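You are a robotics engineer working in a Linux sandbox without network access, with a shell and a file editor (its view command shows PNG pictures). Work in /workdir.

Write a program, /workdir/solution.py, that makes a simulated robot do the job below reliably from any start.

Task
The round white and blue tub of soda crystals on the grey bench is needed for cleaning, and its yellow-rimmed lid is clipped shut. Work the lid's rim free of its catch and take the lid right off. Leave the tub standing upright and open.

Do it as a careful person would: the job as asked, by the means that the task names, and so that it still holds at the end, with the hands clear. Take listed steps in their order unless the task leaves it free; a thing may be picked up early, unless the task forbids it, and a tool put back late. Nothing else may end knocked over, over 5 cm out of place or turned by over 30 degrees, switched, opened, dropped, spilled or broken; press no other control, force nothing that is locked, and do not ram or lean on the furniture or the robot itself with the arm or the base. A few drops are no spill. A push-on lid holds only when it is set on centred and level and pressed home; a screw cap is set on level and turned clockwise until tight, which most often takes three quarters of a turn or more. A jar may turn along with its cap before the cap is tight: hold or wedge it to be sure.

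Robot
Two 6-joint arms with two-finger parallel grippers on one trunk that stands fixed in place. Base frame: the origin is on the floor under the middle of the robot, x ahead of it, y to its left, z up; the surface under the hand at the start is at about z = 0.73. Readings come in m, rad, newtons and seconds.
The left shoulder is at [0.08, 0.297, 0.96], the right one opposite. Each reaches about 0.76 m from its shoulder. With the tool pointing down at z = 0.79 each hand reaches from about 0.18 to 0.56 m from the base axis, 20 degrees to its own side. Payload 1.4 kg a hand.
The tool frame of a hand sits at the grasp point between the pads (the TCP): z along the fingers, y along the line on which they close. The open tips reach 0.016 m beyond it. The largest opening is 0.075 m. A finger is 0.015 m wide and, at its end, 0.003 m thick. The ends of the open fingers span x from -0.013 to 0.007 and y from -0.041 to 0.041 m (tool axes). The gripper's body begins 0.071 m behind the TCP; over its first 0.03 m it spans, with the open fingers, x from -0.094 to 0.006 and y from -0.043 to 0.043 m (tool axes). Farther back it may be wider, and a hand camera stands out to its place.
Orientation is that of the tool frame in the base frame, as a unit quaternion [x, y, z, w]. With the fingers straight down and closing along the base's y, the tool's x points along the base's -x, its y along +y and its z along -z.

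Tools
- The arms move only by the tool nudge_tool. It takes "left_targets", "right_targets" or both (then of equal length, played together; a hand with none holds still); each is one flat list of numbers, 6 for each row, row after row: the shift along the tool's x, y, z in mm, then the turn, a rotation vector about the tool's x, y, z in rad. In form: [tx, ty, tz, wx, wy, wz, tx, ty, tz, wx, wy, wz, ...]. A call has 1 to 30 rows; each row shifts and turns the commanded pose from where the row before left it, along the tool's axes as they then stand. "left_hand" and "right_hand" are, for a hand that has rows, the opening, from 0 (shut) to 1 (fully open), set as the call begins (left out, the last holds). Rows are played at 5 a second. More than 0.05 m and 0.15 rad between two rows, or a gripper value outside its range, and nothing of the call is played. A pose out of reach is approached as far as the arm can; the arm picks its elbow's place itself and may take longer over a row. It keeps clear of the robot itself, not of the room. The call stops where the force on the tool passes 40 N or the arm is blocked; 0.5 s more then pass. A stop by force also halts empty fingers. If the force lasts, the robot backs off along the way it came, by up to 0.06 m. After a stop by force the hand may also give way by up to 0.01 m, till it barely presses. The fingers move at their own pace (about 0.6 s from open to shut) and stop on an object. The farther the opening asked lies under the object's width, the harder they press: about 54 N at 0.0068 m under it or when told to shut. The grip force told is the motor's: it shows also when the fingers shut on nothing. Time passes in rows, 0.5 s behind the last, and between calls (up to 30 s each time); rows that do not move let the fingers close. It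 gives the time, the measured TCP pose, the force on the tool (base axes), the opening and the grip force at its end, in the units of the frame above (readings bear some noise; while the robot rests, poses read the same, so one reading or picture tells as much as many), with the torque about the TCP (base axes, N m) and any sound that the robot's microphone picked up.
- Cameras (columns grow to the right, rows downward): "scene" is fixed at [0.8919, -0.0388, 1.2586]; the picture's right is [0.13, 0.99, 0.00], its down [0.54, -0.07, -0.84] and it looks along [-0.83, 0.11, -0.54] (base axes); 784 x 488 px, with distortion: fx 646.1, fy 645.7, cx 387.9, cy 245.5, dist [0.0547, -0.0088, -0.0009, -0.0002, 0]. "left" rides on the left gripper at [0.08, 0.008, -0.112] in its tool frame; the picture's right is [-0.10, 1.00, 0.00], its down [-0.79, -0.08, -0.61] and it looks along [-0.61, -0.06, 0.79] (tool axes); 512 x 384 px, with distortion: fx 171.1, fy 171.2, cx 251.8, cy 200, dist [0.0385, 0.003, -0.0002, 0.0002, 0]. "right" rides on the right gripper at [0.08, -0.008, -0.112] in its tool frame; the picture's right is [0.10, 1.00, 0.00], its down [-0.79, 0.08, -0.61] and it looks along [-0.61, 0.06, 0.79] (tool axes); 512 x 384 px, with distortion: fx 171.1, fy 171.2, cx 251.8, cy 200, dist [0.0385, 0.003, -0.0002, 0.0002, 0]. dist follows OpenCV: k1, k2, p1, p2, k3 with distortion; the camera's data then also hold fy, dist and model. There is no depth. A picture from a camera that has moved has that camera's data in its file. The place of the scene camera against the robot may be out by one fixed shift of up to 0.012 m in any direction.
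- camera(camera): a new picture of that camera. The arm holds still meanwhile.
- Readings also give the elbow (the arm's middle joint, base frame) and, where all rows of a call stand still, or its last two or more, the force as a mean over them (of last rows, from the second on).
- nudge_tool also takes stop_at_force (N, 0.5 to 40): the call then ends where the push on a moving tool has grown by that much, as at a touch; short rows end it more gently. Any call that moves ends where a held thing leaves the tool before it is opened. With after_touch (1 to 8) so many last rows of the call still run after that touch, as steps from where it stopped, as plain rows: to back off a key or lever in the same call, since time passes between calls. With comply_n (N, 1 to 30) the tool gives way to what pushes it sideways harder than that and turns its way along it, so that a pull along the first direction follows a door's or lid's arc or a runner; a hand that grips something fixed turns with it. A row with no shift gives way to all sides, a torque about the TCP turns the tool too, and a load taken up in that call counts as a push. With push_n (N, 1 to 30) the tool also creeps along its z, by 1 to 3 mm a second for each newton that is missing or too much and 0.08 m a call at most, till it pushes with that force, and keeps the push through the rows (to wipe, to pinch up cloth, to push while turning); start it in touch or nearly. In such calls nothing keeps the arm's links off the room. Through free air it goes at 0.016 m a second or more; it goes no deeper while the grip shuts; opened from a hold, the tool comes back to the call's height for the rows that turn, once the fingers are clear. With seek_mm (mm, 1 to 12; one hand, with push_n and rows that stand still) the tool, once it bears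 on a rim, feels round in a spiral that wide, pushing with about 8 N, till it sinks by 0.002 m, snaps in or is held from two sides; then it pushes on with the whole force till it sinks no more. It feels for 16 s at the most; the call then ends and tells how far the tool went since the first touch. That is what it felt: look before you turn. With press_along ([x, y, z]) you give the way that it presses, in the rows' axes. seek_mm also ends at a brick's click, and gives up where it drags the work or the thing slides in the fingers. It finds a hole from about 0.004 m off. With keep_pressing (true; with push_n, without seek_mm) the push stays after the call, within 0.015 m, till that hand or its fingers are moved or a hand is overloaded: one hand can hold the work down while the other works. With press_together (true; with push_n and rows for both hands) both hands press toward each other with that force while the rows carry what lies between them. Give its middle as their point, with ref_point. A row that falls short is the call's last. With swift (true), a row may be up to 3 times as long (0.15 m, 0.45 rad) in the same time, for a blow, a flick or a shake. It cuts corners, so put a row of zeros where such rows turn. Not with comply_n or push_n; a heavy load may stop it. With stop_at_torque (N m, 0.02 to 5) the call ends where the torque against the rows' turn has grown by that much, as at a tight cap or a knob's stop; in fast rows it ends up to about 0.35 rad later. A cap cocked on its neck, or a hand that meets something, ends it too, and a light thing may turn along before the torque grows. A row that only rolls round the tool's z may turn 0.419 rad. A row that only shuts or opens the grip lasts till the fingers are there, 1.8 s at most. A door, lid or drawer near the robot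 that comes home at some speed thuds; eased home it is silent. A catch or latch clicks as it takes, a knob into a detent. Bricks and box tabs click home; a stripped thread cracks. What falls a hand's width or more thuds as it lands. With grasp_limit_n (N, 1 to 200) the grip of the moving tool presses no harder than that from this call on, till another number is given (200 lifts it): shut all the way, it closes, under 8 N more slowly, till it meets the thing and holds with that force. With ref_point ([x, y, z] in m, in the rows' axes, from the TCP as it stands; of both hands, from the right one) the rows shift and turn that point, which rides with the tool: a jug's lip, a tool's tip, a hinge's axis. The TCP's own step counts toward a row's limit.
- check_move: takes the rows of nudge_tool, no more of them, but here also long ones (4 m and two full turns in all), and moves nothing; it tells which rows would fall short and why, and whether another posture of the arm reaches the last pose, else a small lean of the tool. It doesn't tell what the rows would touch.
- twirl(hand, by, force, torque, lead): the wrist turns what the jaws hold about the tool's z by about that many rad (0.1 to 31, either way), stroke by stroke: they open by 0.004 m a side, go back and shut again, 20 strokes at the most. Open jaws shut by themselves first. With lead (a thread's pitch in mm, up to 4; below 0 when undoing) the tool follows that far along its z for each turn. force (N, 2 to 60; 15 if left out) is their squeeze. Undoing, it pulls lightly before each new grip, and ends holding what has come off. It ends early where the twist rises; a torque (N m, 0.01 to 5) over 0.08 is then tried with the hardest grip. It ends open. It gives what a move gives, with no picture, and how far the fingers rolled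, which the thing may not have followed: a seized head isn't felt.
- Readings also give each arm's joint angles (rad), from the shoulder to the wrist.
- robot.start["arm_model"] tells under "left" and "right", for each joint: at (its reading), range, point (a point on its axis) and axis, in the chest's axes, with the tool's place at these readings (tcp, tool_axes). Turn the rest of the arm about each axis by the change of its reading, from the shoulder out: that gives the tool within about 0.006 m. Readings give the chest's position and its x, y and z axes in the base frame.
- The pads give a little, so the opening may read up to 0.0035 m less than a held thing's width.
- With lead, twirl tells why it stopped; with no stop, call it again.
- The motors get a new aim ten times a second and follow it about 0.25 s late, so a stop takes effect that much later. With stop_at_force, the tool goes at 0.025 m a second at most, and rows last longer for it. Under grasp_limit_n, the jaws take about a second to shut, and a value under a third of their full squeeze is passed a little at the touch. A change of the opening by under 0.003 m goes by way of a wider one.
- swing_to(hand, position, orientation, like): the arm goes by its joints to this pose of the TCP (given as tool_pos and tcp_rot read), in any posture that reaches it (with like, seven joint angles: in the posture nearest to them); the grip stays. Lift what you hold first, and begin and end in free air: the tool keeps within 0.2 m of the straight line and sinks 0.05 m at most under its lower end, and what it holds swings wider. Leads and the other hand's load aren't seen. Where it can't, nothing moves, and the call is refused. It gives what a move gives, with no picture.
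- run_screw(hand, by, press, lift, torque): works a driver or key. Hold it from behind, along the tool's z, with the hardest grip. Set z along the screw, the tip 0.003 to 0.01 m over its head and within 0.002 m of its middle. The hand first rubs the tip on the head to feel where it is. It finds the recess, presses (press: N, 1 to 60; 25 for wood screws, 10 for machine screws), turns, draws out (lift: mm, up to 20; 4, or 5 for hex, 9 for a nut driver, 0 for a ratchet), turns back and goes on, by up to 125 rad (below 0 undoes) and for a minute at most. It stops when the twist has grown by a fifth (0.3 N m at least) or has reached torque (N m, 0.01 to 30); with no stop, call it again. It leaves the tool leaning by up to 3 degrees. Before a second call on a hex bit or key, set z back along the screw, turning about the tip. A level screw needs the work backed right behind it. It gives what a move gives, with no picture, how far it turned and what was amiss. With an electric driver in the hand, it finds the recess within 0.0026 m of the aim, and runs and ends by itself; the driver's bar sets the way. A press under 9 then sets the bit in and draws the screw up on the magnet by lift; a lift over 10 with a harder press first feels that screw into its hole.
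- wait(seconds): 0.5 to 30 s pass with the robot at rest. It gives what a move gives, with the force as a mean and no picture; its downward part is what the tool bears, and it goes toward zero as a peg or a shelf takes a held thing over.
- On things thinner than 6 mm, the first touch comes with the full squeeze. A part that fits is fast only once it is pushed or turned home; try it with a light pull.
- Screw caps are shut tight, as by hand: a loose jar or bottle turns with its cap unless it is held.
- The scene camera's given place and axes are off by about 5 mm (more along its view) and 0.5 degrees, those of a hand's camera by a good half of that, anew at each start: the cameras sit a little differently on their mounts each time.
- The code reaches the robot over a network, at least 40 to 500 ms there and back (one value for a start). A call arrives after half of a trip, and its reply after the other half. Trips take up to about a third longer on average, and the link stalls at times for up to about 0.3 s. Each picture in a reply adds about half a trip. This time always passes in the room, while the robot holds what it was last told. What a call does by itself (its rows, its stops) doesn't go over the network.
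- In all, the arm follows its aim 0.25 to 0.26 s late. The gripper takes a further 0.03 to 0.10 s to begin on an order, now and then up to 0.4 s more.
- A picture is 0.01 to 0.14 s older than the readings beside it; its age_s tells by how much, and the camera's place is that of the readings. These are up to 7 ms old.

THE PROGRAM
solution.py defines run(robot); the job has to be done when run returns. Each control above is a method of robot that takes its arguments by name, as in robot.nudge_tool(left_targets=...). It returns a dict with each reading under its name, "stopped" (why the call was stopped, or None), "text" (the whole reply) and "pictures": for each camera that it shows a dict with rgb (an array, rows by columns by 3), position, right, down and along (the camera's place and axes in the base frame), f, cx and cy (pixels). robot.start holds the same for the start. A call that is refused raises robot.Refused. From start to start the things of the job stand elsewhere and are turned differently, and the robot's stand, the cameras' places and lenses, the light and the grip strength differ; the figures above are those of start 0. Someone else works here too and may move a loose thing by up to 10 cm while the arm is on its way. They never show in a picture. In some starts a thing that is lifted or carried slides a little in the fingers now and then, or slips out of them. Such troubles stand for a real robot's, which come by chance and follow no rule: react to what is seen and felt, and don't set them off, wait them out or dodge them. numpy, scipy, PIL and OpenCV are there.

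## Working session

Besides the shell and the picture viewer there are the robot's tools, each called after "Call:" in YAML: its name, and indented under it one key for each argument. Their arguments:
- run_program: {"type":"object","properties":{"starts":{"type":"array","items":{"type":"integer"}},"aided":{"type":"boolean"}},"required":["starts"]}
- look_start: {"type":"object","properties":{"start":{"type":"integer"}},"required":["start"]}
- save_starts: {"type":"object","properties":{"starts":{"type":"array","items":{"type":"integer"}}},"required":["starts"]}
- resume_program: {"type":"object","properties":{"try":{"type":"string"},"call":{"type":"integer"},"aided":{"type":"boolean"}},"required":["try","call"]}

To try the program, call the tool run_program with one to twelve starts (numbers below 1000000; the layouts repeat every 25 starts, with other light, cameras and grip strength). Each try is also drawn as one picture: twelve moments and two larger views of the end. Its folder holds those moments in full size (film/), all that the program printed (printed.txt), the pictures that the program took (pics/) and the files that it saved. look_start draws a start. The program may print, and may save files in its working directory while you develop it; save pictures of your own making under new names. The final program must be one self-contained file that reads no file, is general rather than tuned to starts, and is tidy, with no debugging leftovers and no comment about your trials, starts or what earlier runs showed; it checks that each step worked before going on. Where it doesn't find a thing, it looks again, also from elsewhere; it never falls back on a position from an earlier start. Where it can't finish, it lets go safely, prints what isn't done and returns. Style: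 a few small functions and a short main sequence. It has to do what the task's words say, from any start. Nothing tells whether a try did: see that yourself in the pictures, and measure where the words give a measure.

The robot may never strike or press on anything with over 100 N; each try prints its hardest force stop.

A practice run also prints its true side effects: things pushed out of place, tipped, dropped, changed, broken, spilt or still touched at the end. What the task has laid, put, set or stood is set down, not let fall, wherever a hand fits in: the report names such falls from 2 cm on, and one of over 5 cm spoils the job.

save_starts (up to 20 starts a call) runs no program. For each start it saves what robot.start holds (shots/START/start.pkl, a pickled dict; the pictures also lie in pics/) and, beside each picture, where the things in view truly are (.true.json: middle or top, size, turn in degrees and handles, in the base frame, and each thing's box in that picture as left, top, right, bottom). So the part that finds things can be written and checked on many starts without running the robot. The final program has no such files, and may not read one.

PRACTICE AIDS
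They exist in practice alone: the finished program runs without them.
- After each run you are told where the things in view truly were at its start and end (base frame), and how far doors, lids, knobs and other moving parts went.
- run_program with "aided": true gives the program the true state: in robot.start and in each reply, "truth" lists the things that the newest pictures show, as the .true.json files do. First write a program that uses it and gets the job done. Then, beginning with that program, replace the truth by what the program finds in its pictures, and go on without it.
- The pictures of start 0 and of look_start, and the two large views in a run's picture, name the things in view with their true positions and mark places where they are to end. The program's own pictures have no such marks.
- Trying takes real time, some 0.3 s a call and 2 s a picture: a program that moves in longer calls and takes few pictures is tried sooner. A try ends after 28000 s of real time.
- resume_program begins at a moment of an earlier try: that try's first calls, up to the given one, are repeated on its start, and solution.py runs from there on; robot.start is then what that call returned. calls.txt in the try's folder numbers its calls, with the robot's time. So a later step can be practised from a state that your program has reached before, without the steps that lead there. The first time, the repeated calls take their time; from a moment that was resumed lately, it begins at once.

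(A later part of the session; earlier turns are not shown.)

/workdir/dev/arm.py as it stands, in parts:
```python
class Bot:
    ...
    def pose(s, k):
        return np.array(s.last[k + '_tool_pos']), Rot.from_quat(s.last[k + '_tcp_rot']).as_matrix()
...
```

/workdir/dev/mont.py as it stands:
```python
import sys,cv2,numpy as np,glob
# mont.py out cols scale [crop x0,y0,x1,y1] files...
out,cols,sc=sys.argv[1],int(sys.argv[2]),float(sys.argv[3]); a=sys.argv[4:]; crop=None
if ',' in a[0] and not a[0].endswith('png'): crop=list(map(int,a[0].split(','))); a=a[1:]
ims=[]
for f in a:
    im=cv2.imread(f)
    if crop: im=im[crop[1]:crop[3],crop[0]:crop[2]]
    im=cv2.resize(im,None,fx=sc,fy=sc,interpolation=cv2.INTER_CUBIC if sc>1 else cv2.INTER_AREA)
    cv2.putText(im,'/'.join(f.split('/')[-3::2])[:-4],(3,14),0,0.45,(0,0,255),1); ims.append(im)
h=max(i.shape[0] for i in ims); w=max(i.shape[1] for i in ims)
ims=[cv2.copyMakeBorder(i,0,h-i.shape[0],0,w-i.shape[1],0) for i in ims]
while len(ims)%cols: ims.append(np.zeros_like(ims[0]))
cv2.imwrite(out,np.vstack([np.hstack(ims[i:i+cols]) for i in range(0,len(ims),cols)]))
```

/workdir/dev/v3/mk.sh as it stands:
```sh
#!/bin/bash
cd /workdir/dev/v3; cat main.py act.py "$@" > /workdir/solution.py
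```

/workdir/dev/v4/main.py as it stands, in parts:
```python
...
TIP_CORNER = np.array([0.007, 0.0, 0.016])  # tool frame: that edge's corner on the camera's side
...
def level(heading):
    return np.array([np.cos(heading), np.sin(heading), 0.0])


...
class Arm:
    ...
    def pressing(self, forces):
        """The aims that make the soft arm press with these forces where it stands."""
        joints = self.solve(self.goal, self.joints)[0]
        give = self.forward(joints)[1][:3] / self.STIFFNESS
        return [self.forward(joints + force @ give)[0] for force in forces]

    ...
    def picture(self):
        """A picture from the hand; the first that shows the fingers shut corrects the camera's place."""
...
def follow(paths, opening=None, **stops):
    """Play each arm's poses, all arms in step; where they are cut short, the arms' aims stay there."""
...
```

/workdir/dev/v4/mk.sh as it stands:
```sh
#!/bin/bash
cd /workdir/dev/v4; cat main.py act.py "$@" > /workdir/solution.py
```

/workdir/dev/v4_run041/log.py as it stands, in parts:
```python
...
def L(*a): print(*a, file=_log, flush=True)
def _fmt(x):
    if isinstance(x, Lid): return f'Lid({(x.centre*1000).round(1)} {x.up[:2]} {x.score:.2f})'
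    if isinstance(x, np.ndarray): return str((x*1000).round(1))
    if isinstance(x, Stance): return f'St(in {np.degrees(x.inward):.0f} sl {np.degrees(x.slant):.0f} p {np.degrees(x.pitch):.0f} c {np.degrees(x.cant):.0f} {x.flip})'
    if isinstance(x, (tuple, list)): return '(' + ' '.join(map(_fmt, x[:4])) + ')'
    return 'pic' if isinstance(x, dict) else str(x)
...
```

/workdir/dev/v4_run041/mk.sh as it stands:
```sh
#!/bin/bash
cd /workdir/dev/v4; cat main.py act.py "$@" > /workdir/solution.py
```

Call:
run_program:
  starts: [420,512,524,502,510,520]

```text
start 420: the program ran to its end; ended at 167 s after 106 calls; force stops 0; side effects: none; picture: runs/042_start420/film.png
truly, at the start (base frame, m): soda crystals tub middle [0.692, 0.061, 0.784], turned 116.0 degrees; light switch middle [0.441, -0.377, 0.782], turned to 60.0 degrees (shut 0.0, open 60.0); vice switch middle [0.391, -0.426, 0.782], turned to 0.0 degrees (shut 0.0, open 60.0); lid middle [0.692, 0.061, 0.836], turned 116.0 degrees
truly, at the end (base frame, m): soda crystals tub middle [0.75, 0.087, 0.784], turned 165.0 degrees; lid middle [0.75, 0.087, 0.836], turned 165.0 degrees; milled heart middle [0.882, -0.112, 0.743], turned -131.0 degrees; milled heart middle [0.835, -0.159, 0.743], turned -138.0 degrees; parts tray middle [0.836, -0.157, 0.739], turned -134.0 degrees; chip brush middle [1.013, 0.048, 0.738], turned -131.0 degrees
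truly, parts that move: light switch turns from 0 (shut) to 60 (open) degrees: 60 at the start, 60 to 60 on the way, 60 at the end; vice switch turns from 0 (shut) to 60 (open) degrees: 0 at the start, 0 to 0 on the way, 0 at the end; program switch turns from 0 (shut) to 60 (open) degrees: 0 at the start, 0 to 0 on the way, 0 at the end; table button slides from 0 (shut) to 4 (open) mm: -0 at the start, -0 to -0 on the way, -0 at the end; main switch turns from 0 (shut) to 90 (open) degrees: 90 at the start, 90 to 90 on the way, 90 at the end
Not done: row 1 steps farther than a row can; nothing moved

start 512: the program ran to its end; ended at 104 s after 63 calls; force stops 0; side effects: none; picture: runs/042_start512/film.png
truly, at the start (base frame, m): soda crystals tub middle [0.702, 0.1, 0.784], turned -65.0 degrees; lid middle [0.702, 0.1, 0.836], turned -65.0 degrees; aluminium blank middle [0.529, -0.333, 0.771], turned -135.0 degrees; aluminium blank middle [0.589, -0.273, 0.771], turned -135.0 degrees; light switch middle [0.476, -0.412, 0.782], turned to 60.0 degrees (shut 0.0, open 60.0); blank rack middle [0.577, -0.321, 0.741], turned -135.0 degrees; aluminium blank middle [0.625, -0.309, 0.771], turned -135.0 degrees; vice switch middle [0.427, -0.462, 0.782], turned to 0.0 degrees (shut 0.0, open 60.0)
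truly, at the end (base frame, m): soda crystals tub middle [0.707, 0.094, 0.784], turned -66.0 degrees; program switch middle [0.374, -0.515, 0.782], turned to 0.0 degrees (shut 0.0, open 60.0); vice switch middle [0.427, -0.462, 0.782], turned to 0.0 degrees (shut 0.0, open 60.0); table button middle [0.323, -0.567, 0.775], slid to -0.0 (shut 0.0, open 0.004); light switch middle [0.476, -0.412, 0.782], turned to 60.0 degrees (shut 0.0, open 60.0); reset button middle [0.292, -0.598, 0.775], slid to -0.0 (shut 0.0, open 0.004); main switch middle [0.526, -0.467, 0.795], turned to 90.0 degrees (shut 0.0, open 90.0); stop button middle [0.26, -0.63, 0.775], slid to -0.0 (shut 0.0, open 0.004); lid middle [0.586, -0.029, 0.735], turned -48.0 degrees; aluminium blank middle [0.529, -0.333, 0.771], turned -135.0 degrees; start button middle [0.228, -0.662, 0.775], slid to -0.0 (shut 0.0, open 0.004); emergency stop middle [0.281, -0.708, 0.807], slid to 0.0 (shut 0.0, open 0.008); blank rack middle [0.577, -0.321, 0.741], turned -135.0 degrees; aluminium blank middle [0.589, -0.273, 0.771], turned -135.0 degrees; aluminium blank middle [0.625, -0.309, 0.771], turned -135.0 degrees
truly, parts that move: light switch turns from 0 (shut) to 60 (open) degrees: 60 at the start, 60 to 60 on the way, 60 at the end; vice switch turns from 0 (shut) to 60 (open) degrees: 0 at the start, 0 to 0 on the way, 0 at the end; main switch turns from 0 (shut) to 90 (open) degrees: 90 at the start, 90 to 90 on the way, 90 at the end; program switch turns from 0 (shut) to 60 (open) degrees: 0 at the start, 0 to 0 on the way, 0 at the end; table button slides from 0 (shut) to 4 (open) mm: -0 at the start, -0 to -0 on the way, -0 at the end; reset button slides from 0 (shut) to 4 (open) mm: -0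 at the start, -0 to -0 on the way, -0 at the end; stop button slides from 0 (shut) to 4 (open) mm: -0 at the start, -0 to -0 on the way, -0 at the end; start button slides from 0 (shut) to 4 (open) mm: -0 at the start, -0 to -0 on the way, -0 at the end
The tub stands open and its lid lies on the bench.

start 524: the program ran to its end; ended at 92 s after 61 calls; force stops 0; side effects: none; picture: runs/042_start524/film.png
truly, at the start (base frame, m): soda crystals tub middle [0.658, -0.146, 0.784], turned -144.0 degrees; light switch middle [0.441, -0.448, 0.782], turned to 60.0 degrees (shut 0.0, open 60.0); vice switch middle [0.391, -0.497, 0.782], turned to 0.0 degrees (shut 0.0, open 60.0); lid middle [0.658, -0.146, 0.836], turned -144.0 degrees; main switch middle [0.491, -0.502, 0.795], turned to 90.0 degrees (shut 0.0, open 90.0); program switch middle [0.338, -0.55, 0.782], turned to 0.0 degrees (shut 0.0, open 60.0); aluminium blank middle [0.629, -0.42, 0.771], turned -135.0 degrees; aluminium blank middle [0.689, -0.36, 0.771], turned -135.0 degrees; table button middle [0.288, -0.602, 0.775], slid to -0.0 (shut 0.0, open 0.004); blank rack middle [0.677, -0.408, 0.741], turned -135.0 degrees
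truly, at the end (base frame, m): soda crystals tub middle [0.662, -0.15, 0.784], turned -145.0 degrees; vice switch middle [0.391, -0.497, 0.782], turned to 0.0 degrees (shut 0.0, open 60.0); light switch middle [0.441, -0.448, 0.782], turned to 60.0 degrees (shut 0.0, open 60.0); program switch middle [0.338, -0.55, 0.782], turned to 0.0 degrees (shut 0.0, open 60.0); main switch middle [0.491, -0.502, 0.795], turned to 90.0 degrees (shut 0.0, open 90.0); table button middle [0.288, -0.602, 0.775], slid to -0.0 (shut 0.0, open 0.004); reset button middle [0.256, -0.634, 0.775], slid to -0.0 (shut 0.0, open 0.004); stop button middle [0.225, -0.666, 0.775], slid to -0.0 (shut 0.0, open 0.004); lid middle [0.716, 0.014, 0.735], turned -121.0 degrees; start button middle [0.193, -0.697, 0.775], slid to -0.0 (shut 0.0, open 0.004); emergency stop middle [0.246, -0.744, 0.807], slid to 0.0 (shut 0.0, open 0.008); aluminium blank middle [0.629, -0.42, 0.771], turned -135.0 degrees
truly, parts that move: light switch turns from 0 (shut) to 60 (open) degrees: 60 at the start, 60 to 60 on the way, 60 at the end; vice switch turns from 0 (shut) to 60 (open) degrees: 0 at the start, 0 to 0 on the way, 0 at the end; main switch turns from 0 (shut) to 90 (open) degrees: 90 at the start, 90 to 90 on the way, 90 at the end; program switch turns from 0 (shut) to 60 (open) degrees: 0 at the start, 0 to 0 on the way, 0 at the end; table button slides from 0 (shut) to 4 (open) mm: -0 at the start, -0 to -0 on the way, -0 at the end; reset button slides from 0 (shut) to 4 (open) mm: -0 at the start, -0 to -0 on the way, -0 at the end; stop button slides from 0 (shut) to 4 (open) mm: -0 at the start, -0 to -0 on the way, -0 at the end; start button slides from 0 (shut) to 4 (open) mm: -0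 at the start, -0 to -0 on the way, -0 at the end
The tub stands open and its lid lies on the bench.

start 502: the program ran to its end; ended at 99 s after 61 calls; force stops 0; side effects: none; picture: runs/042_start502/film.png
truly, at the start (base frame, m): soda crystals tub middle [0.667, -0.081, 0.784], turned 65.0 degrees; light switch middle [0.335, -0.412, 0.782], turned to 60.0 degrees (shut 0.0, open 60.0); main switch middle [0.385, -0.467, 0.795], turned to 90.0 degrees (shut 0.0, open 90.0); vice switch middle [0.285, -0.462, 0.782], turned to 0.0 degrees (shut 0.0, open 60.0); aluminium blank middle [0.557, -0.419, 0.771], turned -135.0 degrees; lid middle [0.667, -0.081, 0.836], turned 65.0 degrees; aluminium blank middle [0.617, -0.359, 0.771], turned -135.0 degrees; program switch middle [0.232, -0.515, 0.782], turned to 0.0 degrees (shut 0.0, open 60.0); blank rack middle [0.605, -0.407, 0.741], turned -135.0 degrees; aluminium blank middle [0.652, -0.394, 0.771], turned -135.0 degrees; table button middle [0.182, -0.567, 0.775], slid to -0.0 (shut 0.0, open 0.004)
truly, at the end (base frame, m): soda crystals tub middle [0.669, -0.085, 0.784], turned 63.0 degrees; light switch middle [0.335, -0.412, 0.782], turned to 60.0 degrees (shut 0.0, open 60.0); vice switch middle [0.285, -0.462, 0.782], turned to 0.0 degrees (shut 0.0, open 60.0); main switch middle [0.385, -0.467, 0.795], turned to 90.0 degrees (shut 0.0, open 90.0); program switch middle [0.232, -0.515, 0.782], turned to 0.0 degrees (shut 0.0, open 60.0); table button middle [0.182, -0.567, 0.775], slid to -0.0 (shut 0.0, open 0.004); reset button middle [0.15, -0.598, 0.775], slid to -0.0 (shut 0.0, open 0.004); aluminium blank middle [0.557, -0.419, 0.771], turned -135.0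 degrees; lid middle [0.709, 0.078, 0.735], turned 106.0 degrees; stop button middle [0.118, -0.63, 0.775], slid to -0.0 (shut 0.0, open 0.004); aluminium blank middle [0.617, -0.359, 0.771], turned -135.0 degrees; emergency stop middle [0.14, -0.708, 0.807], slid to 0.0 (shut 0.0, open 0.008); blank rack middle [0.605, -0.407, 0.741], turned -135.0 degrees; start button middle [0.087, -0.662, 0.775], slid to -0.0 (shut 0.0, open 0.004); aluminium blank middle [0.652, -0.394, 0.771], turned -135.0 degrees
truly, parts that move: light switch turns from 0 (shut) to 60 (open) degrees: 60 at the start, 60 to 60 on the way, 60 at the end; main switch turns from 0 (shut) to 90 (open) degrees: 90 at the start, 90 to 90 on the way, 90 at the end; vice switch turns from 0 (shut) to 60 (open) degrees: 0 at the start, 0 to 0 on the way, 0 at the end; program switch turns from 0 (shut) to 60 (open) degrees: 0 at the start, 0 to 0 on the way, 0 at the end; table button slides from 0 (shut) to 4 (open) mm: -0 at the start, -0 to -0 on the way, -0 at the end; reset button slides from 0 (shut) to 4 (open) mm: -0 at the start, -0 to -0 on the way, -0 at the end; stop button slides from 0 (shut) to 4 (open) mm: -0 at the start, -0 to -0 on the way, -0 at the end; emergency stop slides from 0 (shut) to 8 (open) mm: 0 at the start, 0 to 0 on the way, 0 at the end
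The tub stands open and its lid lies on the bench.

start 510: the program ran to its end; ended at 111 s after 61 calls; force stops 0; side effects: none; picture: runs/042_start510/film.png
truly, at the start (base frame, m): soda crystals tub middle [0.624, 0.184, 0.784], turned -62.0 degrees; lid middle [0.624, 0.184, 0.836], turned -62.0 degrees; aluminium blank middle [0.541, -0.251, 0.771], turned -135.0 degrees; aluminium blank middle [0.601, -0.191, 0.771], turned -135.0 degrees; blank rack middle [0.588, -0.239, 0.741], turned -135.0 degrees
truly, at the end (base frame, m): soda crystals tub middle [0.635, 0.175, 0.784], turned -63.0 degrees; vice switch middle [0.356, -0.462, 0.782], turned to 0.0 degrees (shut 0.0, open 60.0); light switch middle [0.405, -0.412, 0.782], turned to 60.0 degrees (shut 0.0, open 60.0); program switch middle [0.303, -0.515, 0.782], turned to 0.0 degrees (shut 0.0, open 60.0); main switch middle [0.455, -0.467, 0.795], turned to 90.0 degrees (shut 0.0, open 90.0); table button middle [0.253, -0.567, 0.775], slid to -0.0 (shut 0.0, open 0.004); reset button middle [0.221, -0.598, 0.775], slid to -0.0 (shut 0.0, open 0.004); lid middle [0.557, 0.016, 0.735], turned -50.0 degrees; stop button middle [0.189, -0.63, 0.775], slid to -0.0 (shut 0.0, open 0.004); aluminium blank middle [0.541, -0.251, 0.771], turned -135.0 degrees; start button middle [0.157, -0.662, 0.775], slid to -0.0 (shut 0.0, open 0.004); emergency stop middle [0.211, -0.708, 0.807], slid to 0.0 (shut 0.0, open 0.008); blank rack middle [0.588, -0.239, 0.741], turned -135.0 degrees; aluminium blank middle [0.601, -0.191, 0.771], turned -135.0 degrees; aluminium blank middle [0.636, -0.227, 0.771], turned -135.0 degrees
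truly, parts that move: vice switch turns from 0 (shut) to 60 (open) degrees: 0 at the start, 0 to 0 on the way, 0 at the end; light switch turns from 0 (shut) to 60 (open) degrees: 60 at the start, 60 to 60 on the way, 60 at the end; program switch turns from 0 (shut) to 60 (open) degrees: 0 at the start, 0 to 0 on the way, 0 at the end; main switch turns from 0 (shut) to 90 (open) degrees: 90 at the start, 90 to 90 on the way, 90 at the end; table button slides from 0 (shut) to 4 (open) mm: -0 at the start, -0 to -0 on the way, -0 at the end; reset button slides from 0 (shut) to 4 (open) mm: -0 at the start, -0 to -0 on the way, -0 at the end; stop button slides from 0 (shut) to 4 (open) mm: -0 at the start, -0 to -0 on the way, -0 at the end; start button slides from 0 (shut) to 4 (open) mm: -0 at the start, -0 to -0 on the way, -0 at the end
The tub stands open and its lid lies on the bench.

start 520: the program ran to its end; ended at 104 s after 61 calls; force stops 0; side effects: none; picture: runs/042_start520/film.png
truly, at the start (base frame, m): soda crystals tub middle [0.692, 0.061, 0.784], turned 116.0 degrees; lid middle [0.692, 0.061, 0.836], turned 116.0 degrees; light switch middle [0.441, -0.377, 0.782], turned to 60.0 degrees (shut 0.0, open 60.0); vice switch middle [0.391, -0.426, 0.782], turned to 0.0 degrees (shut 0.0, open 60.0)
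truly, at the end (base frame, m): soda crystals tub middle [0.696, 0.057, 0.784], turned 114.0 degrees; program switch middle [0.338, -0.48, 0.782], turned to 0.0 degrees (shut 0.0, open 60.0); vice switch middle [0.391, -0.426, 0.782], turned to 0.0 degrees (shut 0.0, open 60.0); light switch middle [0.441, -0.377, 0.782], turned to 60.0 degrees (shut 0.0, open 60.0); table button middle [0.288, -0.531, 0.775], slid to -0.0 (shut 0.0, open 0.004); main switch middle [0.491, -0.431, 0.795], turned to 90.0 degrees (shut 0.0, open 90.0); reset button middle [0.256, -0.563, 0.775], slid to -0.0 (shut 0.0, open 0.004); stop button middle [0.225, -0.595, 0.775], slid to -0.0 (shut 0.0, open 0.004); lid middle [0.53, -0.025, 0.735], turned 120.0 degrees; start button middle [0.193, -0.627, 0.775], slid to -0.0 (shut 0.0, open 0.004); emergency stop middle [0.246, -0.673, 0.807], slid to 0.0 (shut 0.0, open 0.008); aluminium blank middle [0.618, -0.339, 0.771], turned -135.0 degrees
truly, parts that move: light switch turns from 0 (shut) to 60 (open) degrees: 60 at the start, 60 to 60 on the way, 60 at the end; vice switch turns from 0 (shut) to 60 (open) degrees: 0 at the start, 0 to 0 on the way, 0 at the end; program switch turns from 0 (shut) to 60 (open) degrees: 0 at the start, 0 to 0 on the way, 0 at the end; table button slides from 0 (shut) to 4 (open) mm: -0 at the start, -0 to -0 on the way, -0 at the end; main switch turns from 0 (shut) to 90 (open) degrees: 90 at the start, 90 to 90 on the way, 90 at the end; reset button slides from 0 (shut) to 4 (open) mm: -0 at the start, -0 to -0 on the way, -0 at the end; stop button slides from 0 (shut) to 4 (open) mm: -0 at the start, -0 to -0 on the way, -0 at the end; emergency stop slides from 0 (shut) to 8 (open) mm: 0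 at the start, 0 to 0 on the way, 0 at the end
The tub stands open and its lid lies on the bench.
```

```bash
cd /workdir; cut -c1-200 runs/042_start420/log.txt | sed -n 1,100p; python3 dev/sum.py 042
```

```text
1 t=1.2 l 3 rows [ 322.7  233.3 1007.2] F [5.9, -1.8, 3.0] w 0.075 0.1 q [0.25 0.   1.7  1.26 1.57 0.  ]
2 t=4.2 r 12 rows [ 306.8 -406.  1007.2] F [2.9, -0.5, 1.8] w 0.075 0.0 q [-0.4  -0.    1.7   1.26  1.57 -0.01]
3 camera scene
  find_lid -> None
4 t=6.4 l 6 rows [ 438.4  124.6 1002.1] F [-6.8, 3.6, -4.4] w 0.0 38.4 q [0.44 0.54 1.03 1.32 1.57 0.  ]
5 camera left
  camera_error -> [ 2.2 -5.5  1.3]
  find_lid -> Lid([690.2  68.3 789.5] [-0.01   0.007] 0.64)
6 t=8.7 l 6 rows [ 324.4  232.6 1007.8] F [4.1, -2.0, 3.0] w 0.0 38.6 q [ 0.25 -0.    1.7   1.25  1.57  0.  ]
  locate -> Lid([690.2  68.3 836. ] [0. 0.] 0.64)
  pry_stances -> (St(in -85 sl 35 p 0 c 11 -1) St(in 95 sl 70 p 30 c 0 1))
7 t=12.8 r 17 rows [597.4  -8.2 901.9] F [-7.4, -3.6, 1.9] w 0.0 38.7 q [ 0.42  0.71  1.68 -0.29  1.56  1.56]
8 camera right
  camera_error -> [2.6 0.  2. ]
  find_lid -> Lid([681.1  68.9 858.8] [-0.048 -0.012] 0.71)
9 t=14.8 r 5 rows [660.9 -25.7 844.8] F [-6.7, -0.9, 2.5] w 0.0 38.7 q [ 0.34  1.    1.42 -0.37  1.5   1.52]
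10 camera right
  geo gap 25.8 below 14.5 slant 46 lead -0.28 pitch 30.0 score 0.74
11 t=17.6 r 4 rows [673.9  -8.9 840.5] F [-7.2, -4.1, 2.9] w 0.0 38.2 q [ 0.36  1.08  1.28 -0.32  1.52  1.52]
12 camera right
  geo gap 11.8 below 19.6 slant 53 lead -0.20 pitch 29.7 score 0.72
13 t=19.6 r 1 rows [672.4  -5.5 840.9] F [-3.9, -3.0, 1.0] w 0.0 38.7 q [ 0.37  1.08  1.28 -0.31  1.52  1.53]
14 camera right
  geo gap 8.6 below 19.2 slant 52 lead -0.21 pitch 30.1 score 0.72
  close_in -> Lid([680.5  69.1 853.6] [-0.04  -0.016] 0.72)
15 t=21.7 r 2 rows [674.9   1.  839.9] F [-7.4, -3.2, 3.3] w 0.0 38.7 q [ 0.38  1.1   1.24 -0.29  1.52  1.54]
16 t=25.7 l 17 rows [639.5 176.4 892.1] F [-2.8, -0.5, 3.6] w 0.0 38.9 q [-0.06  1.14  1.49 -1.05  0.64  1.76]
17 camera left
  find_lid -> Lid([702.3  63.8 811.7] [0.041 0.003] 0.56)
18 t=27.9 l 6 rows [681.4 160.8 799.6] F [-7.1, 0.0, 4.6] w 0.0 38.7 q [-0.03  1.56  0.97 -0.92  0.67  1.77]
19 camera left
  geo gap 33.7 below 13.5 slant -23 lead 0.08 pitch -1.2 score 0.97
20 t=30.5 l 5 rows [697.7 137.4 796.7] F [-11.9, 0.5, 7.4] w 0.0 39.1 q [ 0.01  1.62  0.81 -0.78  0.72  1.77]
21 camera left
  geo gap 7.9 below 15.6 slant -30 lead 0.10 pitch -0.3 score 0.98
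  close_in -> Lid([714.8  59.8 812.2] [ 0.086 -0.001] 0.98)
22 t=32.7 l 3 rows [703.5 131.7 799.2] F [-4.0, 0.4, 2.3] w 0.0 38.2 q [ 0.02  1.65  0.74 -0.73  0.72  1.77]
23 t=35.3 l 10 rows [695.4 108.  800.8] F [0.0, 1.2, 0.5] w 0.0 38.5 q [ 0.06  1.65  0.72 -0.73  0.71  1.77] RF [1.8, -2.9, -1.3]
24 t=36.7 l 3 rows [686.3  92.2 796.4] F [0.1, 1.0, 0.9] w 0.022 0.0 q [ 0.08  1.65  0.73 -0.71  0.68  1.76]
25 t=39.2 l 8 rows [702.7 129.3 796.3] F [-4.5, -0.1, 0.4] w 0.022 0.2 q [ 0.03  1.66  0.72 -0.71  0.72  1.77] RF [-1.0, -0.4, 0.0]
26 t=40.6 l 4 rows [685.7 164.8 789.1] F [-2.3, -0.4, -1.1] w 0.022 0.0 q [-0.04  1.57  0.93 -0.82  0.67  1.76]
27 t=42.0 l 4 rows [689.9 164.3 918.3] F [4.1, 0.7, -3.0] w 0.022 0.1 q [-0.04  1.21  1.15 -0.71  0.66  1.76]
28 t=43.5 r 4 rows [658.3 -29.  838.6] F [7.4, 3.8, -3.3] w 0.0 38.5 q [ 0.34  1.01  1.43 -0.38  1.48  1.52]
29 t=44.7 r 3 rows [657.4 -27.3 918.1] F [3.2, 1.3, -3.6] w 0.0 38.6 q [ 0.34  0.84  1.4  -0.18  1.48  1.52]
30 t=48.7 r 17 rows [ 307.  -405.2 1007.2] F [1.9, 0.6, -0.1] w 0.0 38.7 q [-0.4  -0.01  1.71  1.26  1.58  0.  ]
31 t=52.7 l 17 rows [ 322.3  232.5 1006.6] F [3.5, -0.1, -0.5] w 0.022 0.0 q [ 0.25 -0.    1.71  1.25  1.57  0.  ]
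32 t=53.6 r 1 rows [ 308.  -404.5 1003.7] F [-3.7, 1.3, -1.4] w 0.0 38.5 q [-0.4   0.01  1.71  1.26  1.57  0.  ]
33 camera scene
  find_lid -> None
34 t=55.7 l 6 rows [ 441.1  124.  1001.8] F [-7.8, 4.2, -5.3] w 0.0 38.7 q [0.43 0.55 1.02 1.32 1.57 0.  ]
35 camera left
  find_lid -> Lid([715.4  66.6 792.7] [0.019 0.002] 0.67)
36 t=58.0 l 6 rows [ 322.2  233.1 1007.4] F [3.5, -0.6, 1.5] w 0.0 38.5 q [ 0.25 -0.01  1.71  1.25  1.57 -0.  ]
  locate -> Lid([715.4  66.6 836. ] [0. 0.] 0.67)
  pry_stances -> (St(in -85 sl 35 p 0 c 11 -1) St(in 95 sl 70 p 25 c 0 1))
37 t=62.1 r 17 rows [622.8  -9.7 899.7] F [-6.7, -3.7, 1.3] w 0.0 38.7 q [ 0.4   0.79  1.62 -0.4   1.53  1.55]
38 camera right
  find_lid -> Lid([713.7  66.3 859. ] [-0.05  -0.018] 0.75)
39 t=64.1 r 5 rows [695.4 -27.5 845.2] F [-9.1, -2.3, 2.4] w 0.0 38.6 q [ 0.32  1.14  1.25 -0.43  1.46  1.52]
40 camera right
  geo gap 25.4 below 11.9 slant 50 lead -0.23 pitch 24.7 score 0.74
41 t=66.6 r 4 rows [707.8 -12.2 838.7] F [-8.4, -3.8, 2.5] w 0.0 38.8 q [ 0.34  1.22  1.1  -0.36  1.48  1.52]
42 camera right
  geo gap 12.6 below 19.1 slant 57 lead -0.16 pitch 24.9 score 0.66
43 t=68.8 r 2 rows [705.7  -8.6 836.8] F [0.5, -0.5, -0.1] w 0.0 38.5 q [ 0.35  1.22  1.1  -0.36  1.5   1.52]
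44 camera right
  geo gap 7.7 below 21.9 slant 52 lead -0.19 pitch 24.4 score 0.71
45 t=71.0 r 2 rows [713.1  -9.7 843.6] F [-8.6, -2.4, 3.2] w 0.0 38.4 q [ 0.34  1.23  1.04 -0.31  1.5   1.51]
46 camera right
  geo gap 7.8 below 14.6 slant 60 lead -0.15 pitch 24.9 score 0.73
  close_in -> Lid([715.   63.8 852.5] [-0.045 -0.014] 0.73)
47 t=73.5 r 4 rows [711.2  -4.  841.1] F [-2.5, -1.0, 2.3] w 0.0 38.8 q [ 0.35  1.24  1.04 -0.32  1.49  1.53]
48 t=77.7 l 17 rows [663.7 175.6 892. ] F [0.0, -0.5, 0.1] w 0.0 38.3 q [-0.06  1.22  1.32 -0.96  0.64  1.77]
49 camera left
  find_lid -> Lid([736.3  60.3 811. ] [0.042 0.014] 0.61)
50 t=79.9 l 6 rows [712.2 159.  786.6] F [1.0, 0.3, 0.2] w 0.0 38.4 q [-0.02  1.82  0.45 -0.63  0.68  1.78]
51 camera left
  geo gap 29.7 below -16.1 slant -37 lead 0.15 pitch -4.3 score 0.40
52 t=82.0 l 2 rows [698.3 157.7 777.8] F [-13.4, 0.6, 7.7] w 0.0 38.2 q [-0.02  1.68  0.73 -0.7   0.68  1.74]
53 camera left
  geo gap 37.7 below -12.8 slant -14 lead 0.08 pitch -3.4 score 0.93
54 t=84.3 l 2 rows [710.2 156.3 736.6] F [6.0, 0.5, -3.1] w 0.0 38.6 q [-0.01  1.86  0.42 -0.44  0.74  1.74]
55 camera left
  geo gap 34.8 below 46.1 slant -30 lead 0.03 pitch 6.5 score 0.92
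56 t=88.0 l 8 rows [726.2 132.6 777.7] F [-8.4, 0.5, 5.2] w 0.0 38.7 q [ 0.03  1.81  0.44 -0.54  0.82  1.78]
57 camera left
  geo gap 15.6 below 17.9 slant -16 lead 0.06 pitch -0.1 score 0.97
58 t=90.5 l 4 rows [743.3 134.3 780.4] F [-5.6, 1.0, -0.5] w 0.0 38.1 q [ 0.05  1.74  0.49 -0.45  0.94  1.71]
59 camera left
  geo gap 13.3 below 25.6 slant -36 lead 0.07 pitch 3.2 score 0.88
60 t=92.8 l 3 rows [749.8 133.  794. ] F [7.5, 0.0, -5.4] w 0.0 38.8 q [ 0.05  1.74  0.44 -0.41  0.95  1.71]
61 camera left
  geo gap 10.2 below 2.4 slant -41 lead 0.08 pitch 3.4 score 0.87
  close_in -> Lid([770.   54.5 793.4] [ 0.123 -0.012] 0.87)
62 t=95.9 l 7 rows [747.2 127.7 785.1] F [-8.8, 0.4, 4.2] w 0.0 38.3 q [ 0.06  1.74  0.49 -0.46  0.98  1.71]
63 t=98.6 l 10 rows [740.3 112.9 778.5] F [-9.0, 6.8, 3.8] w 0.0 38.3 q [ 0.08  1.76  0.44 -0.42  0.95  1.71] RF [3.1, -4.7, 0.2]
64 t=100.0 l 3 rows [738.4 110.1 775.7] F [-5.3, 5.5, 0.6] w 0.0218 0.1 q [ 0.09  1.76  0.47 -0.44  0.96  1.72]
65 t=102.2 l 8 rows [747.2 125.4 780.2] F [6.7, -1.2, -3.5] w 0.022 0.0 q [ 0.06  1.78  0.4  -0.41  0.97  1.71] RF [-6.4, -1.6, 0.1]
66 t=104.2 l 4 rows [739.1 160.  817.6] F [-12.1, -0.1, 6.6] w 0.022 0.1 q [ 0.01  1.56  0.8  -0.66  0.93  1.7 ] stopped in row 4 (left hand): the arm was blocked; the commanded pose is now the measur
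67 t=106.1 l 4 rows [735.5 160.1 883.9] F [-9.4, 1.2, 1.8] w 0.022 0.2 q [ 0.01  1.3   0.99 -0.52  0.92  1.7 ] stopped in row 4 (left hand): the arm was blocked; the commanded pose is now the measured
== 042_start420
F- F.64 locate=Lid([690.2 68.3 836. ; 
 PRY F.71 g25.8/b14.5/s.74 g11.8/b19.6/s.72 g8.6/b19.2/s.72 | F.56 g33.7/b13.5/s.97 g7.9/b15.6/s.98 | F- F.67 locate=Lid([715.4 66.6 836. ; 
 PRY F.75 g25.4/b11.9/s.74 g12.6/b19.1/s.66 g7.7/b21.9/s.71 g7.8/b14.6/s.73 | F.61 g29.7/b-16.1/s.40 g37.7/b-12.8/s.93 g34.8/b46.1/s.92 g15.6/b17.9/s.97 g13.3/b25.6/s.88 g10.2/b2.4/s.87 | <66:stopped in row 4 (left hand): the arm was blocked; the commanded pose is now the measured one> <67:stopped in row 4 (left hand): the arm was blocked; the commanded pose is now the measured one> F- F.73 locate=Lid([712.7 70.9 836. ; 
 PRY F.84 g18.6/b14.9/s.75 g7.0/b22.0/s.67 g2.7/b23.4/s.68 | F.58 g33.6/b-31.3/s.72 g35.4/b21.5/s.96 <93:stopped in row 2 (left hand): the arm was blocked; the commanded pose is now the measured one> g14.7/b14.4/s.99 g22.4/b41.2/s.88 g9.0/b7.0/s.85 | <102:stopped in row 10 (left hand): the arm was blocked; the commanded pose is now the measured one> <104:stopped in row 5 (left hand): the arm was blocked (hand on the other arm); the commanded pose is now the measu>
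== 042_start502
F.79 locate=Lid([671.8 -77.6 836. ; 
 PRY F.75 g25.4/b21.1/s.74 g11.1/b21.2/s.74 | F.52 g28.8/b10.2/s.98 g8.9/b11.5/s.99 | <19:heard: pop> choose_spot=[706. 76.6 730. ]; 
 PINCH F.77 g28.3/b0.6/s.96 g11.3/b-1.0/s.95 | g1.8/b-0.8/s.89 g-16.4/b0.4/s.83 take_lid=Lid([646.4 -85.9 862.6; F.89 lid_lies_on_bench=True; tub_stands_open=True;
== 042_start510
F.79 locate=Lid([612.2 186.8 836. ; 
 PRY F.75 g17.5/b16.3/s.72 g6.9/b20.1/s.74 | <11:left hand out of reach, approached as far as the arm can: row 8 (row 8: the arm would meet the other arm; shor> F.83 g27.3/b5.0/s.89 g9.0/b11.5/s.97 | <19:heard: pop> choose_spot=[556.9 16.1 730. ]; 
 PINCH F.84 g31.1/b1.6/s.99 g6.1/b0.7/s.95 | g5.9/b0.3/s.85 g13.0/b-2.5/s.88 take_lid=Lid([624.5 177.6 844.6; F.97 lid_lies_on_bench=True; tub_stands_open=True;
== 042_start512
F.78 locate=Lid([700.2 105. 836. ; 
 PRY F.81 g34.1/b18.7/s.79 g7.9/b24.2/s.71 g5.9/b26.1/s.85 | F.60 g31.2/b8.9/s.98 g8.9/b14.0/s.94 | <21:heard: pop> choose_spot=[586. -29.5 730. ]; 
 PINCH F.69 g32.6/b0.6/s.96 g8.5/b0.8/s.96 | g7.0/b0.1/s.86 g-10.1/b0.8/s.76 take_lid=Lid([697.6 97. 845.4; F.94 lid_lies_on_bench=True; tub_stands_open=True;
== 042_start520
F.91 locate=Lid([693.3 63. 836. ; 
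 PRY F.77 g23.0/b15.5/s.75 g10.9/b19.6/s.74 | F.54 g35.3/b15.7/s.99 g7.7/b11.3/s.97 | <19:heard: pop> choose_spot=[541.8 -20.5 730. ]; 
 PINCH F.71 g34.6/b-0.5/s.99 g9.8/b2.7/s.99 | g1.6/b-1.7/s.85 g13.9/b2.3/s.86 take_lid=Lid([711.8 56.1 805.1; F.80 lid_lies_on_bench=True; tub_stands_open=True;
== 042_start524
F.86 locate=Lid([ 659.6 -145.4 836. ; 
 PRY F.78 g29.7/b23.1/s.79 g7.2/b22.4/s.75 | F.63 g30.1/b11.1/s.98 g10.3/b13.4/s.98 | <19:heard: pop> choose_spot=[723.9 7.3 730. ]; 
 PINCH F.77 g32.6/b3.0/s.97 g8.3/b1.0/s.95 | g0.1/b-0.4/s.83 g-18.2/b0.5/s.77 take_lid=Lid([ 661.7 -153.1 836.2; F.95 lid_lies_on_bench=True; tub_stands_open=True;
```

```bash
cd /workdir/dev/v4; cat > x5.py <<'E'


def squeeze(stances, forces):
    paths = {arm: arm.pressing(np.outer(forces, level(stance.inward))) for arm, stance in stances.items()}
    for arm in paths: L(arm.side, 'goal', _fmt(arm.goal.p), 'aims', _fmt(paths[arm][0].p), _fmt(paths[arm][-1].p)); arm.picture()
    for i in range(0, 10, 2):
        follow({arm: p[i:i + 2] for arm, p in paths.items()})
        for arm in paths:
            L(arm.side, _fmt(arm.pose.p + arm.pose.R @ TIP_CORNER), arm.joints); arm.picture()
    raise SystemExit
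E
./mk.sh log.py x5.py
```

```text
(no output)
```

Call:
run_program:
  starts: [420]
  aided: true

```text
start 420: the program ran to its end; ended at 45 s after 39 calls; force stops 0; side effects: soda tub is still touched; picture: runs/043_start420/film.png
truly, at the start (base frame, m): soda crystals tub middle [0.692, 0.061, 0.784], turned 116.0 degrees; light switch middle [0.441, -0.377, 0.782], turned to 60.0 degrees (shut 0.0, open 60.0); vice switch middle [0.391, -0.426, 0.782], turned to 0.0 degrees (shut 0.0, open 60.0); lid middle [0.692, 0.061, 0.836], turned 116.0 degrees
truly, at the end (base frame, m): soda crystals tub middle [0.695, 0.061, 0.784], turned 120.0 degrees; lid middle [0.695, 0.061, 0.836], turned 120.0 degrees; milled heart middle [0.835, -0.159, 0.743], turned -138.0 degrees; parts tray middle [0.836, -0.157, 0.739], turned -134.0 degrees; milled heart middle [0.882, -0.112, 0.743], turned -131.0 degrees; aluminium blank middle [0.679, -0.279, 0.771], turned -135.0 degrees; aluminium blank middle [0.714, -0.314, 0.771], turned -135.0 degrees; blank rack middle [0.666, -0.327, 0.741], turned -135.0 degrees; chip brush middle [1.013, 0.048, 0.738], turned -131.0 degrees
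truly, parts that move: light switch turns from 0 (shut) to 60 (open) degrees: 60 at the start, 60 to 60 on the way, 60 at the end; vice switch turns from 0 (shut) to 60 (open) degrees: 0 at the start, 0 to 0 on the way, 0 at the end; program switch turns from 0 (shut) to 60 (open) degrees: 0 at the start, 0 to 0 on the way, 0 at the end; table button slides from 0 (shut) to 4 (open) mm: -0 at the start, -0 to -0 on the way, -0 at the end; main switch turns from 0 (shut) to 90 (open) degrees: 90 at the start, 90 to 90 on the way, 90 at the end
```

```bash
cd /workdir; cut -c1-180 runs/043_start420/log.txt | sed -n '12,200p'; cd runs/043_start420; python3 ../../dev/mont.py /tmp/m.png 2 2.0 100,0,450,260 $(ls c*.jpg | tail -12 | sed -n '1p;2p;11p;12p')
```

```text
7 t=13.0 r 17 rows [597.2  -7.4 902.3] F [-5.5, -3.9, 2.2] w 0.0 38.5 q [ 0.42  0.71  1.68 -0.3   1.56  1.56]
8 camera right tub [0.692, 0.061, 0.784] y116 t0 lid [0.692, 0.061, 0.836] y116 t0
  camera_error -> [2.7 0.3 2. ]
  find_lid -> Lid([681.1  69.3 859.2] [-0.048 -0.014] 0.70)
9 t=15.1 r 5 rows [659.9 -25.2 844.4] F [-6.5, -2.4, 1.6] w 0.0 38.5 q [ 0.34  1.    1.42 -0.37  1.5   1.52]
10 camera right tub [0.692, 0.061, 0.784] y116 t0 lid [0.692, 0.061, 0.836] y116 t0
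  geo gap 25.4 below 15.1 slant 46 lead -0.29 pitch 30.2 score 0.74
11 t=17.7 r 4 rows [673.8 -10.2 840.4] F [-11.8, -4.8, 3.1] w 0.0 39.5 q [ 0.36  1.08  1.28 -0.31  1.51  1.53]
12 camera right tub [0.692, 0.061, 0.784] y116 t0 lid [0.692, 0.061, 0.836] y116 t0
  geo gap 13.4 below 19.2 slant 52 lead -0.21 pitch 30.2 score 0.69
13 t=19.7 r 1 rows [673.7  -4.9 840.1] F [-2.3, -1.6, 1.8] w 0.0 38.9 q [ 0.37  1.09  1.28 -0.32  1.52  1.53]
14 camera right tub [0.692, 0.061, 0.784] y116 t0 lid [0.692, 0.061, 0.836] y116 t0
  geo gap 8.2 below 19.7 slant 53 lead -0.20 pitch 29.5 score 0.74
  close_in -> Lid([680.5  69.2 853.4] [-0.039 -0.017] 0.74)
15 t=22.0 r 2 rows [676.    0.2 839.2] F [-8.4, -3.9, 2.7] w 0.0 38.4 q [ 0.38  1.1   1.24 -0.29  1.52  1.54]
16 t=26.0 l 17 rows [637.8 176.  891. ] F [-4.8, -0.5, 2.7] w 0.0 38.7 q [-0.06  1.14  1.5  -1.06  0.64  1.76]
17 camera left tub [0.692, 0.061, 0.784] y116 t0 lid [0.692, 0.061, 0.836] y116 t0
  find_lid -> Lid([703.5  62.6 811. ] [0.028 0.007] 0.49)
18 t=28.2 l 6 rows [684.5 159.4 802.4] F [0.4, 0.1, 1.7] w 0.0 38.7 q [-0.03  1.58  0.93 -0.92  0.67  1.77]
19 camera left tub [0.692, 0.061, 0.784] y116 t0 lid [0.692, 0.061, 0.836] y116 t0
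  geo gap 32.0 below 10.4 slant -25 lead 0.09 pitch -1.9 score 0.97
20 t=30.8 l 5 rows [698.7 137.2 797.9] F [-6.3, 1.0, 4.0] w 0.0 38.5 q [ 0.01  1.64  0.78 -0.78  0.71  1.78]
21 camera left tub [0.692, 0.061, 0.784] y116 t0 lid [0.692, 0.061, 0.836] y116 t0
  geo gap 8.0 below 14.0 slant -30 lead 0.10 pitch -0.5 score 0.99
  close_in -> Lid([715.8  59.5 812. ] [0.084 0.   ] 0.99)
22 t=33.0 l 3 rows [704.5 131.7 798.6] F [-7.6, 0.2, 3.3] w 0.0 38.2 q [ 0.02  1.66  0.72 -0.73  0.72  1.77]
right goal [675.6   2.5 840.1] aims [675.6   2.5 840.1] [645.7  57.3 854.1]
23 camera right tub [0.692, 0.061, 0.784] y116 t0 lid [0.692, 0.061, 0.836] y116 t0
  geo gap 3.6 below 20.9 slant 54 lead -0.18 pitch 30.3 score 0.69
left goal [704.7 130.9 800. ] aims [704.7 130.9 800. ] [685.6  87.9 802.2]
24 camera left tub [0.692, 0.061, 0.784] y116 t0 lid [0.692, 0.061, 0.836] y116 t0
  geo gap 2.1 below 12.8 slant -34 lead 0.11 pitch -0.5 score 0.99
25 t=35.3 l 2 rows [702.9 129.6 798.7] F [9.7, 0.5, -5.1] w 0.0 38.5 q [ 0.03  1.66  0.72 -0.73  0.72  1.77] RF [-1.0, -0.9, 0.6]
right [683.9  16.7 832.5] [ 0.382  1.105  1.239 -0.29   1.515  1.541]
26 camera right tub [0.692, 0.061, 0.784] y116 t0 lid [0.692, 0.061, 0.836] y116 t0
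  geo gap 0.1 below 20.3 slant 52 lead -0.21 pitch 30.4 score 0.71
left [708.  112.9 799.7] [ 0.026  1.656  0.724 -0.731  0.723  1.773]
27 camera left tub [0.692, 0.061, 0.784] y116 t0 lid [0.692, 0.061, 0.836] y116 t0
  geo gap 0.7 below 13.4 slant -32 lead 0.10 pitch 0.4 score 0.98
28 t=37.6 l 2 rows [701.6 126.  797.7] F [2.6, 1.6, -1.1] w 0.0 38.3 q [ 0.03  1.66  0.72 -0.73  0.72  1.77] RF [-2.6, -4.1, 2.0]
right [682.7  17.9 831.8] [ 0.384  1.105  1.237 -0.288  1.511  1.543]
29 camera right tub [0.692, 0.061, 0.784] y116 t0 lid [0.692, 0.061, 0.836] y116 t0
  geo gap -0.2 below 21.7 slant 52 lead -0.20 pitch 30.3 score 0.74
left [706.5 109.3 798.7] [ 0.031  1.658  0.723 -0.728  0.717  1.772]
30 camera left tub [0.692, 0.061, 0.784] y116 t0 lid [0.692, 0.061, 0.836] y116 t0
  geo gap -2.3 below 14.4 slant -30 lead 0.10 pitch -0.0 score 0.98
31 t=39.9 l 2 rows [701.8 125.1 797.3] F [-1.2, 3.7, -0.6] w 0.0 39.0 q [ 0.03  1.66  0.71 -0.72  0.72  1.77] RF [-1.7, -4.6, 0.0]
right [682.4  19.1 832.1] [ 0.386  1.105  1.237 -0.288  1.511  1.541]
32 camera right tub [0.692, 0.061, 0.784] y116 t0 lid [0.692, 0.061, 0.836] y116 t0
  geo gap -0.5 below 21.8 slant 52 lead -0.21 pitch 30.5 score 0.72
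left [706.7 108.4 798.2] [ 0.033  1.663  0.712 -0.721  0.717  1.77 ]
33 camera left tub [0.692, 0.061, 0.784] y116 t0 lid [0.692, 0.061, 0.836] y116 t0
  geo gap -2.5 below 14.8 slant -29 lead 0.10 pitch -0.1 score 0.99
34 t=42.2 l 2 rows [701.5 124.2 797.4] F [-3.3, 5.1, -0.2] w 0.0 39.1 q [ 0.03  1.66  0.7  -0.72  0.71  1.77] RF [3.0, -4.3, -2.0]
right [680.8  21.2 832.1] [ 0.387  1.103  1.237 -0.283  1.508  1.541]
35 camera right tub [0.694, 0.061, 0.784] y118 t0 lid [0.694, 0.061, 0.836] y118 t0
  geo gap -0.9 below 22.8 slant 50 lead -0.23 pitch 30.5 score 0.75
left [706.3 107.4 798.3] [ 0.033  1.665  0.705 -0.717  0.714  1.766]
36 camera left tub [0.694, 0.061, 0.784] y118 t0 lid [0.694, 0.061, 0.836] y118 t0
  geo gap -2.8 below 14.7 slant -27 lead 0.09 pitch -0.1 score 0.98
37 t=44.5 l 2 rows [700.  123.5 798.1] F [-0.8, 6.2, -1.1] w 0.0 38.6 q [ 0.04  1.65  0.73 -0.73  0.72  1.77] RF [0.4, -7.6, -0.6]
right [678.7  22.5 830.5] [ 0.389  1.103  1.239 -0.279  1.503  1.541]
38 camera right tub [0.695, 0.061, 0.784] y120 t0 lid [0.695, 0.061, 0.836] y120 t0
  geo gap -0.8 below 24.2 slant 47 lead -0.26 pitch 31.1 score 0.76
left [704.8 106.7 799. ] [ 0.035  1.651  0.733 -0.733  0.716  1.768]
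39 camera left tub [0.695, 0.061, 0.784] y120 t0 lid [0.695, 0.061, 0.836] y120 t0
  geo gap -2.6 below 14.5 slant -25 lead 0.08 pitch 0.1 score 0.99
```

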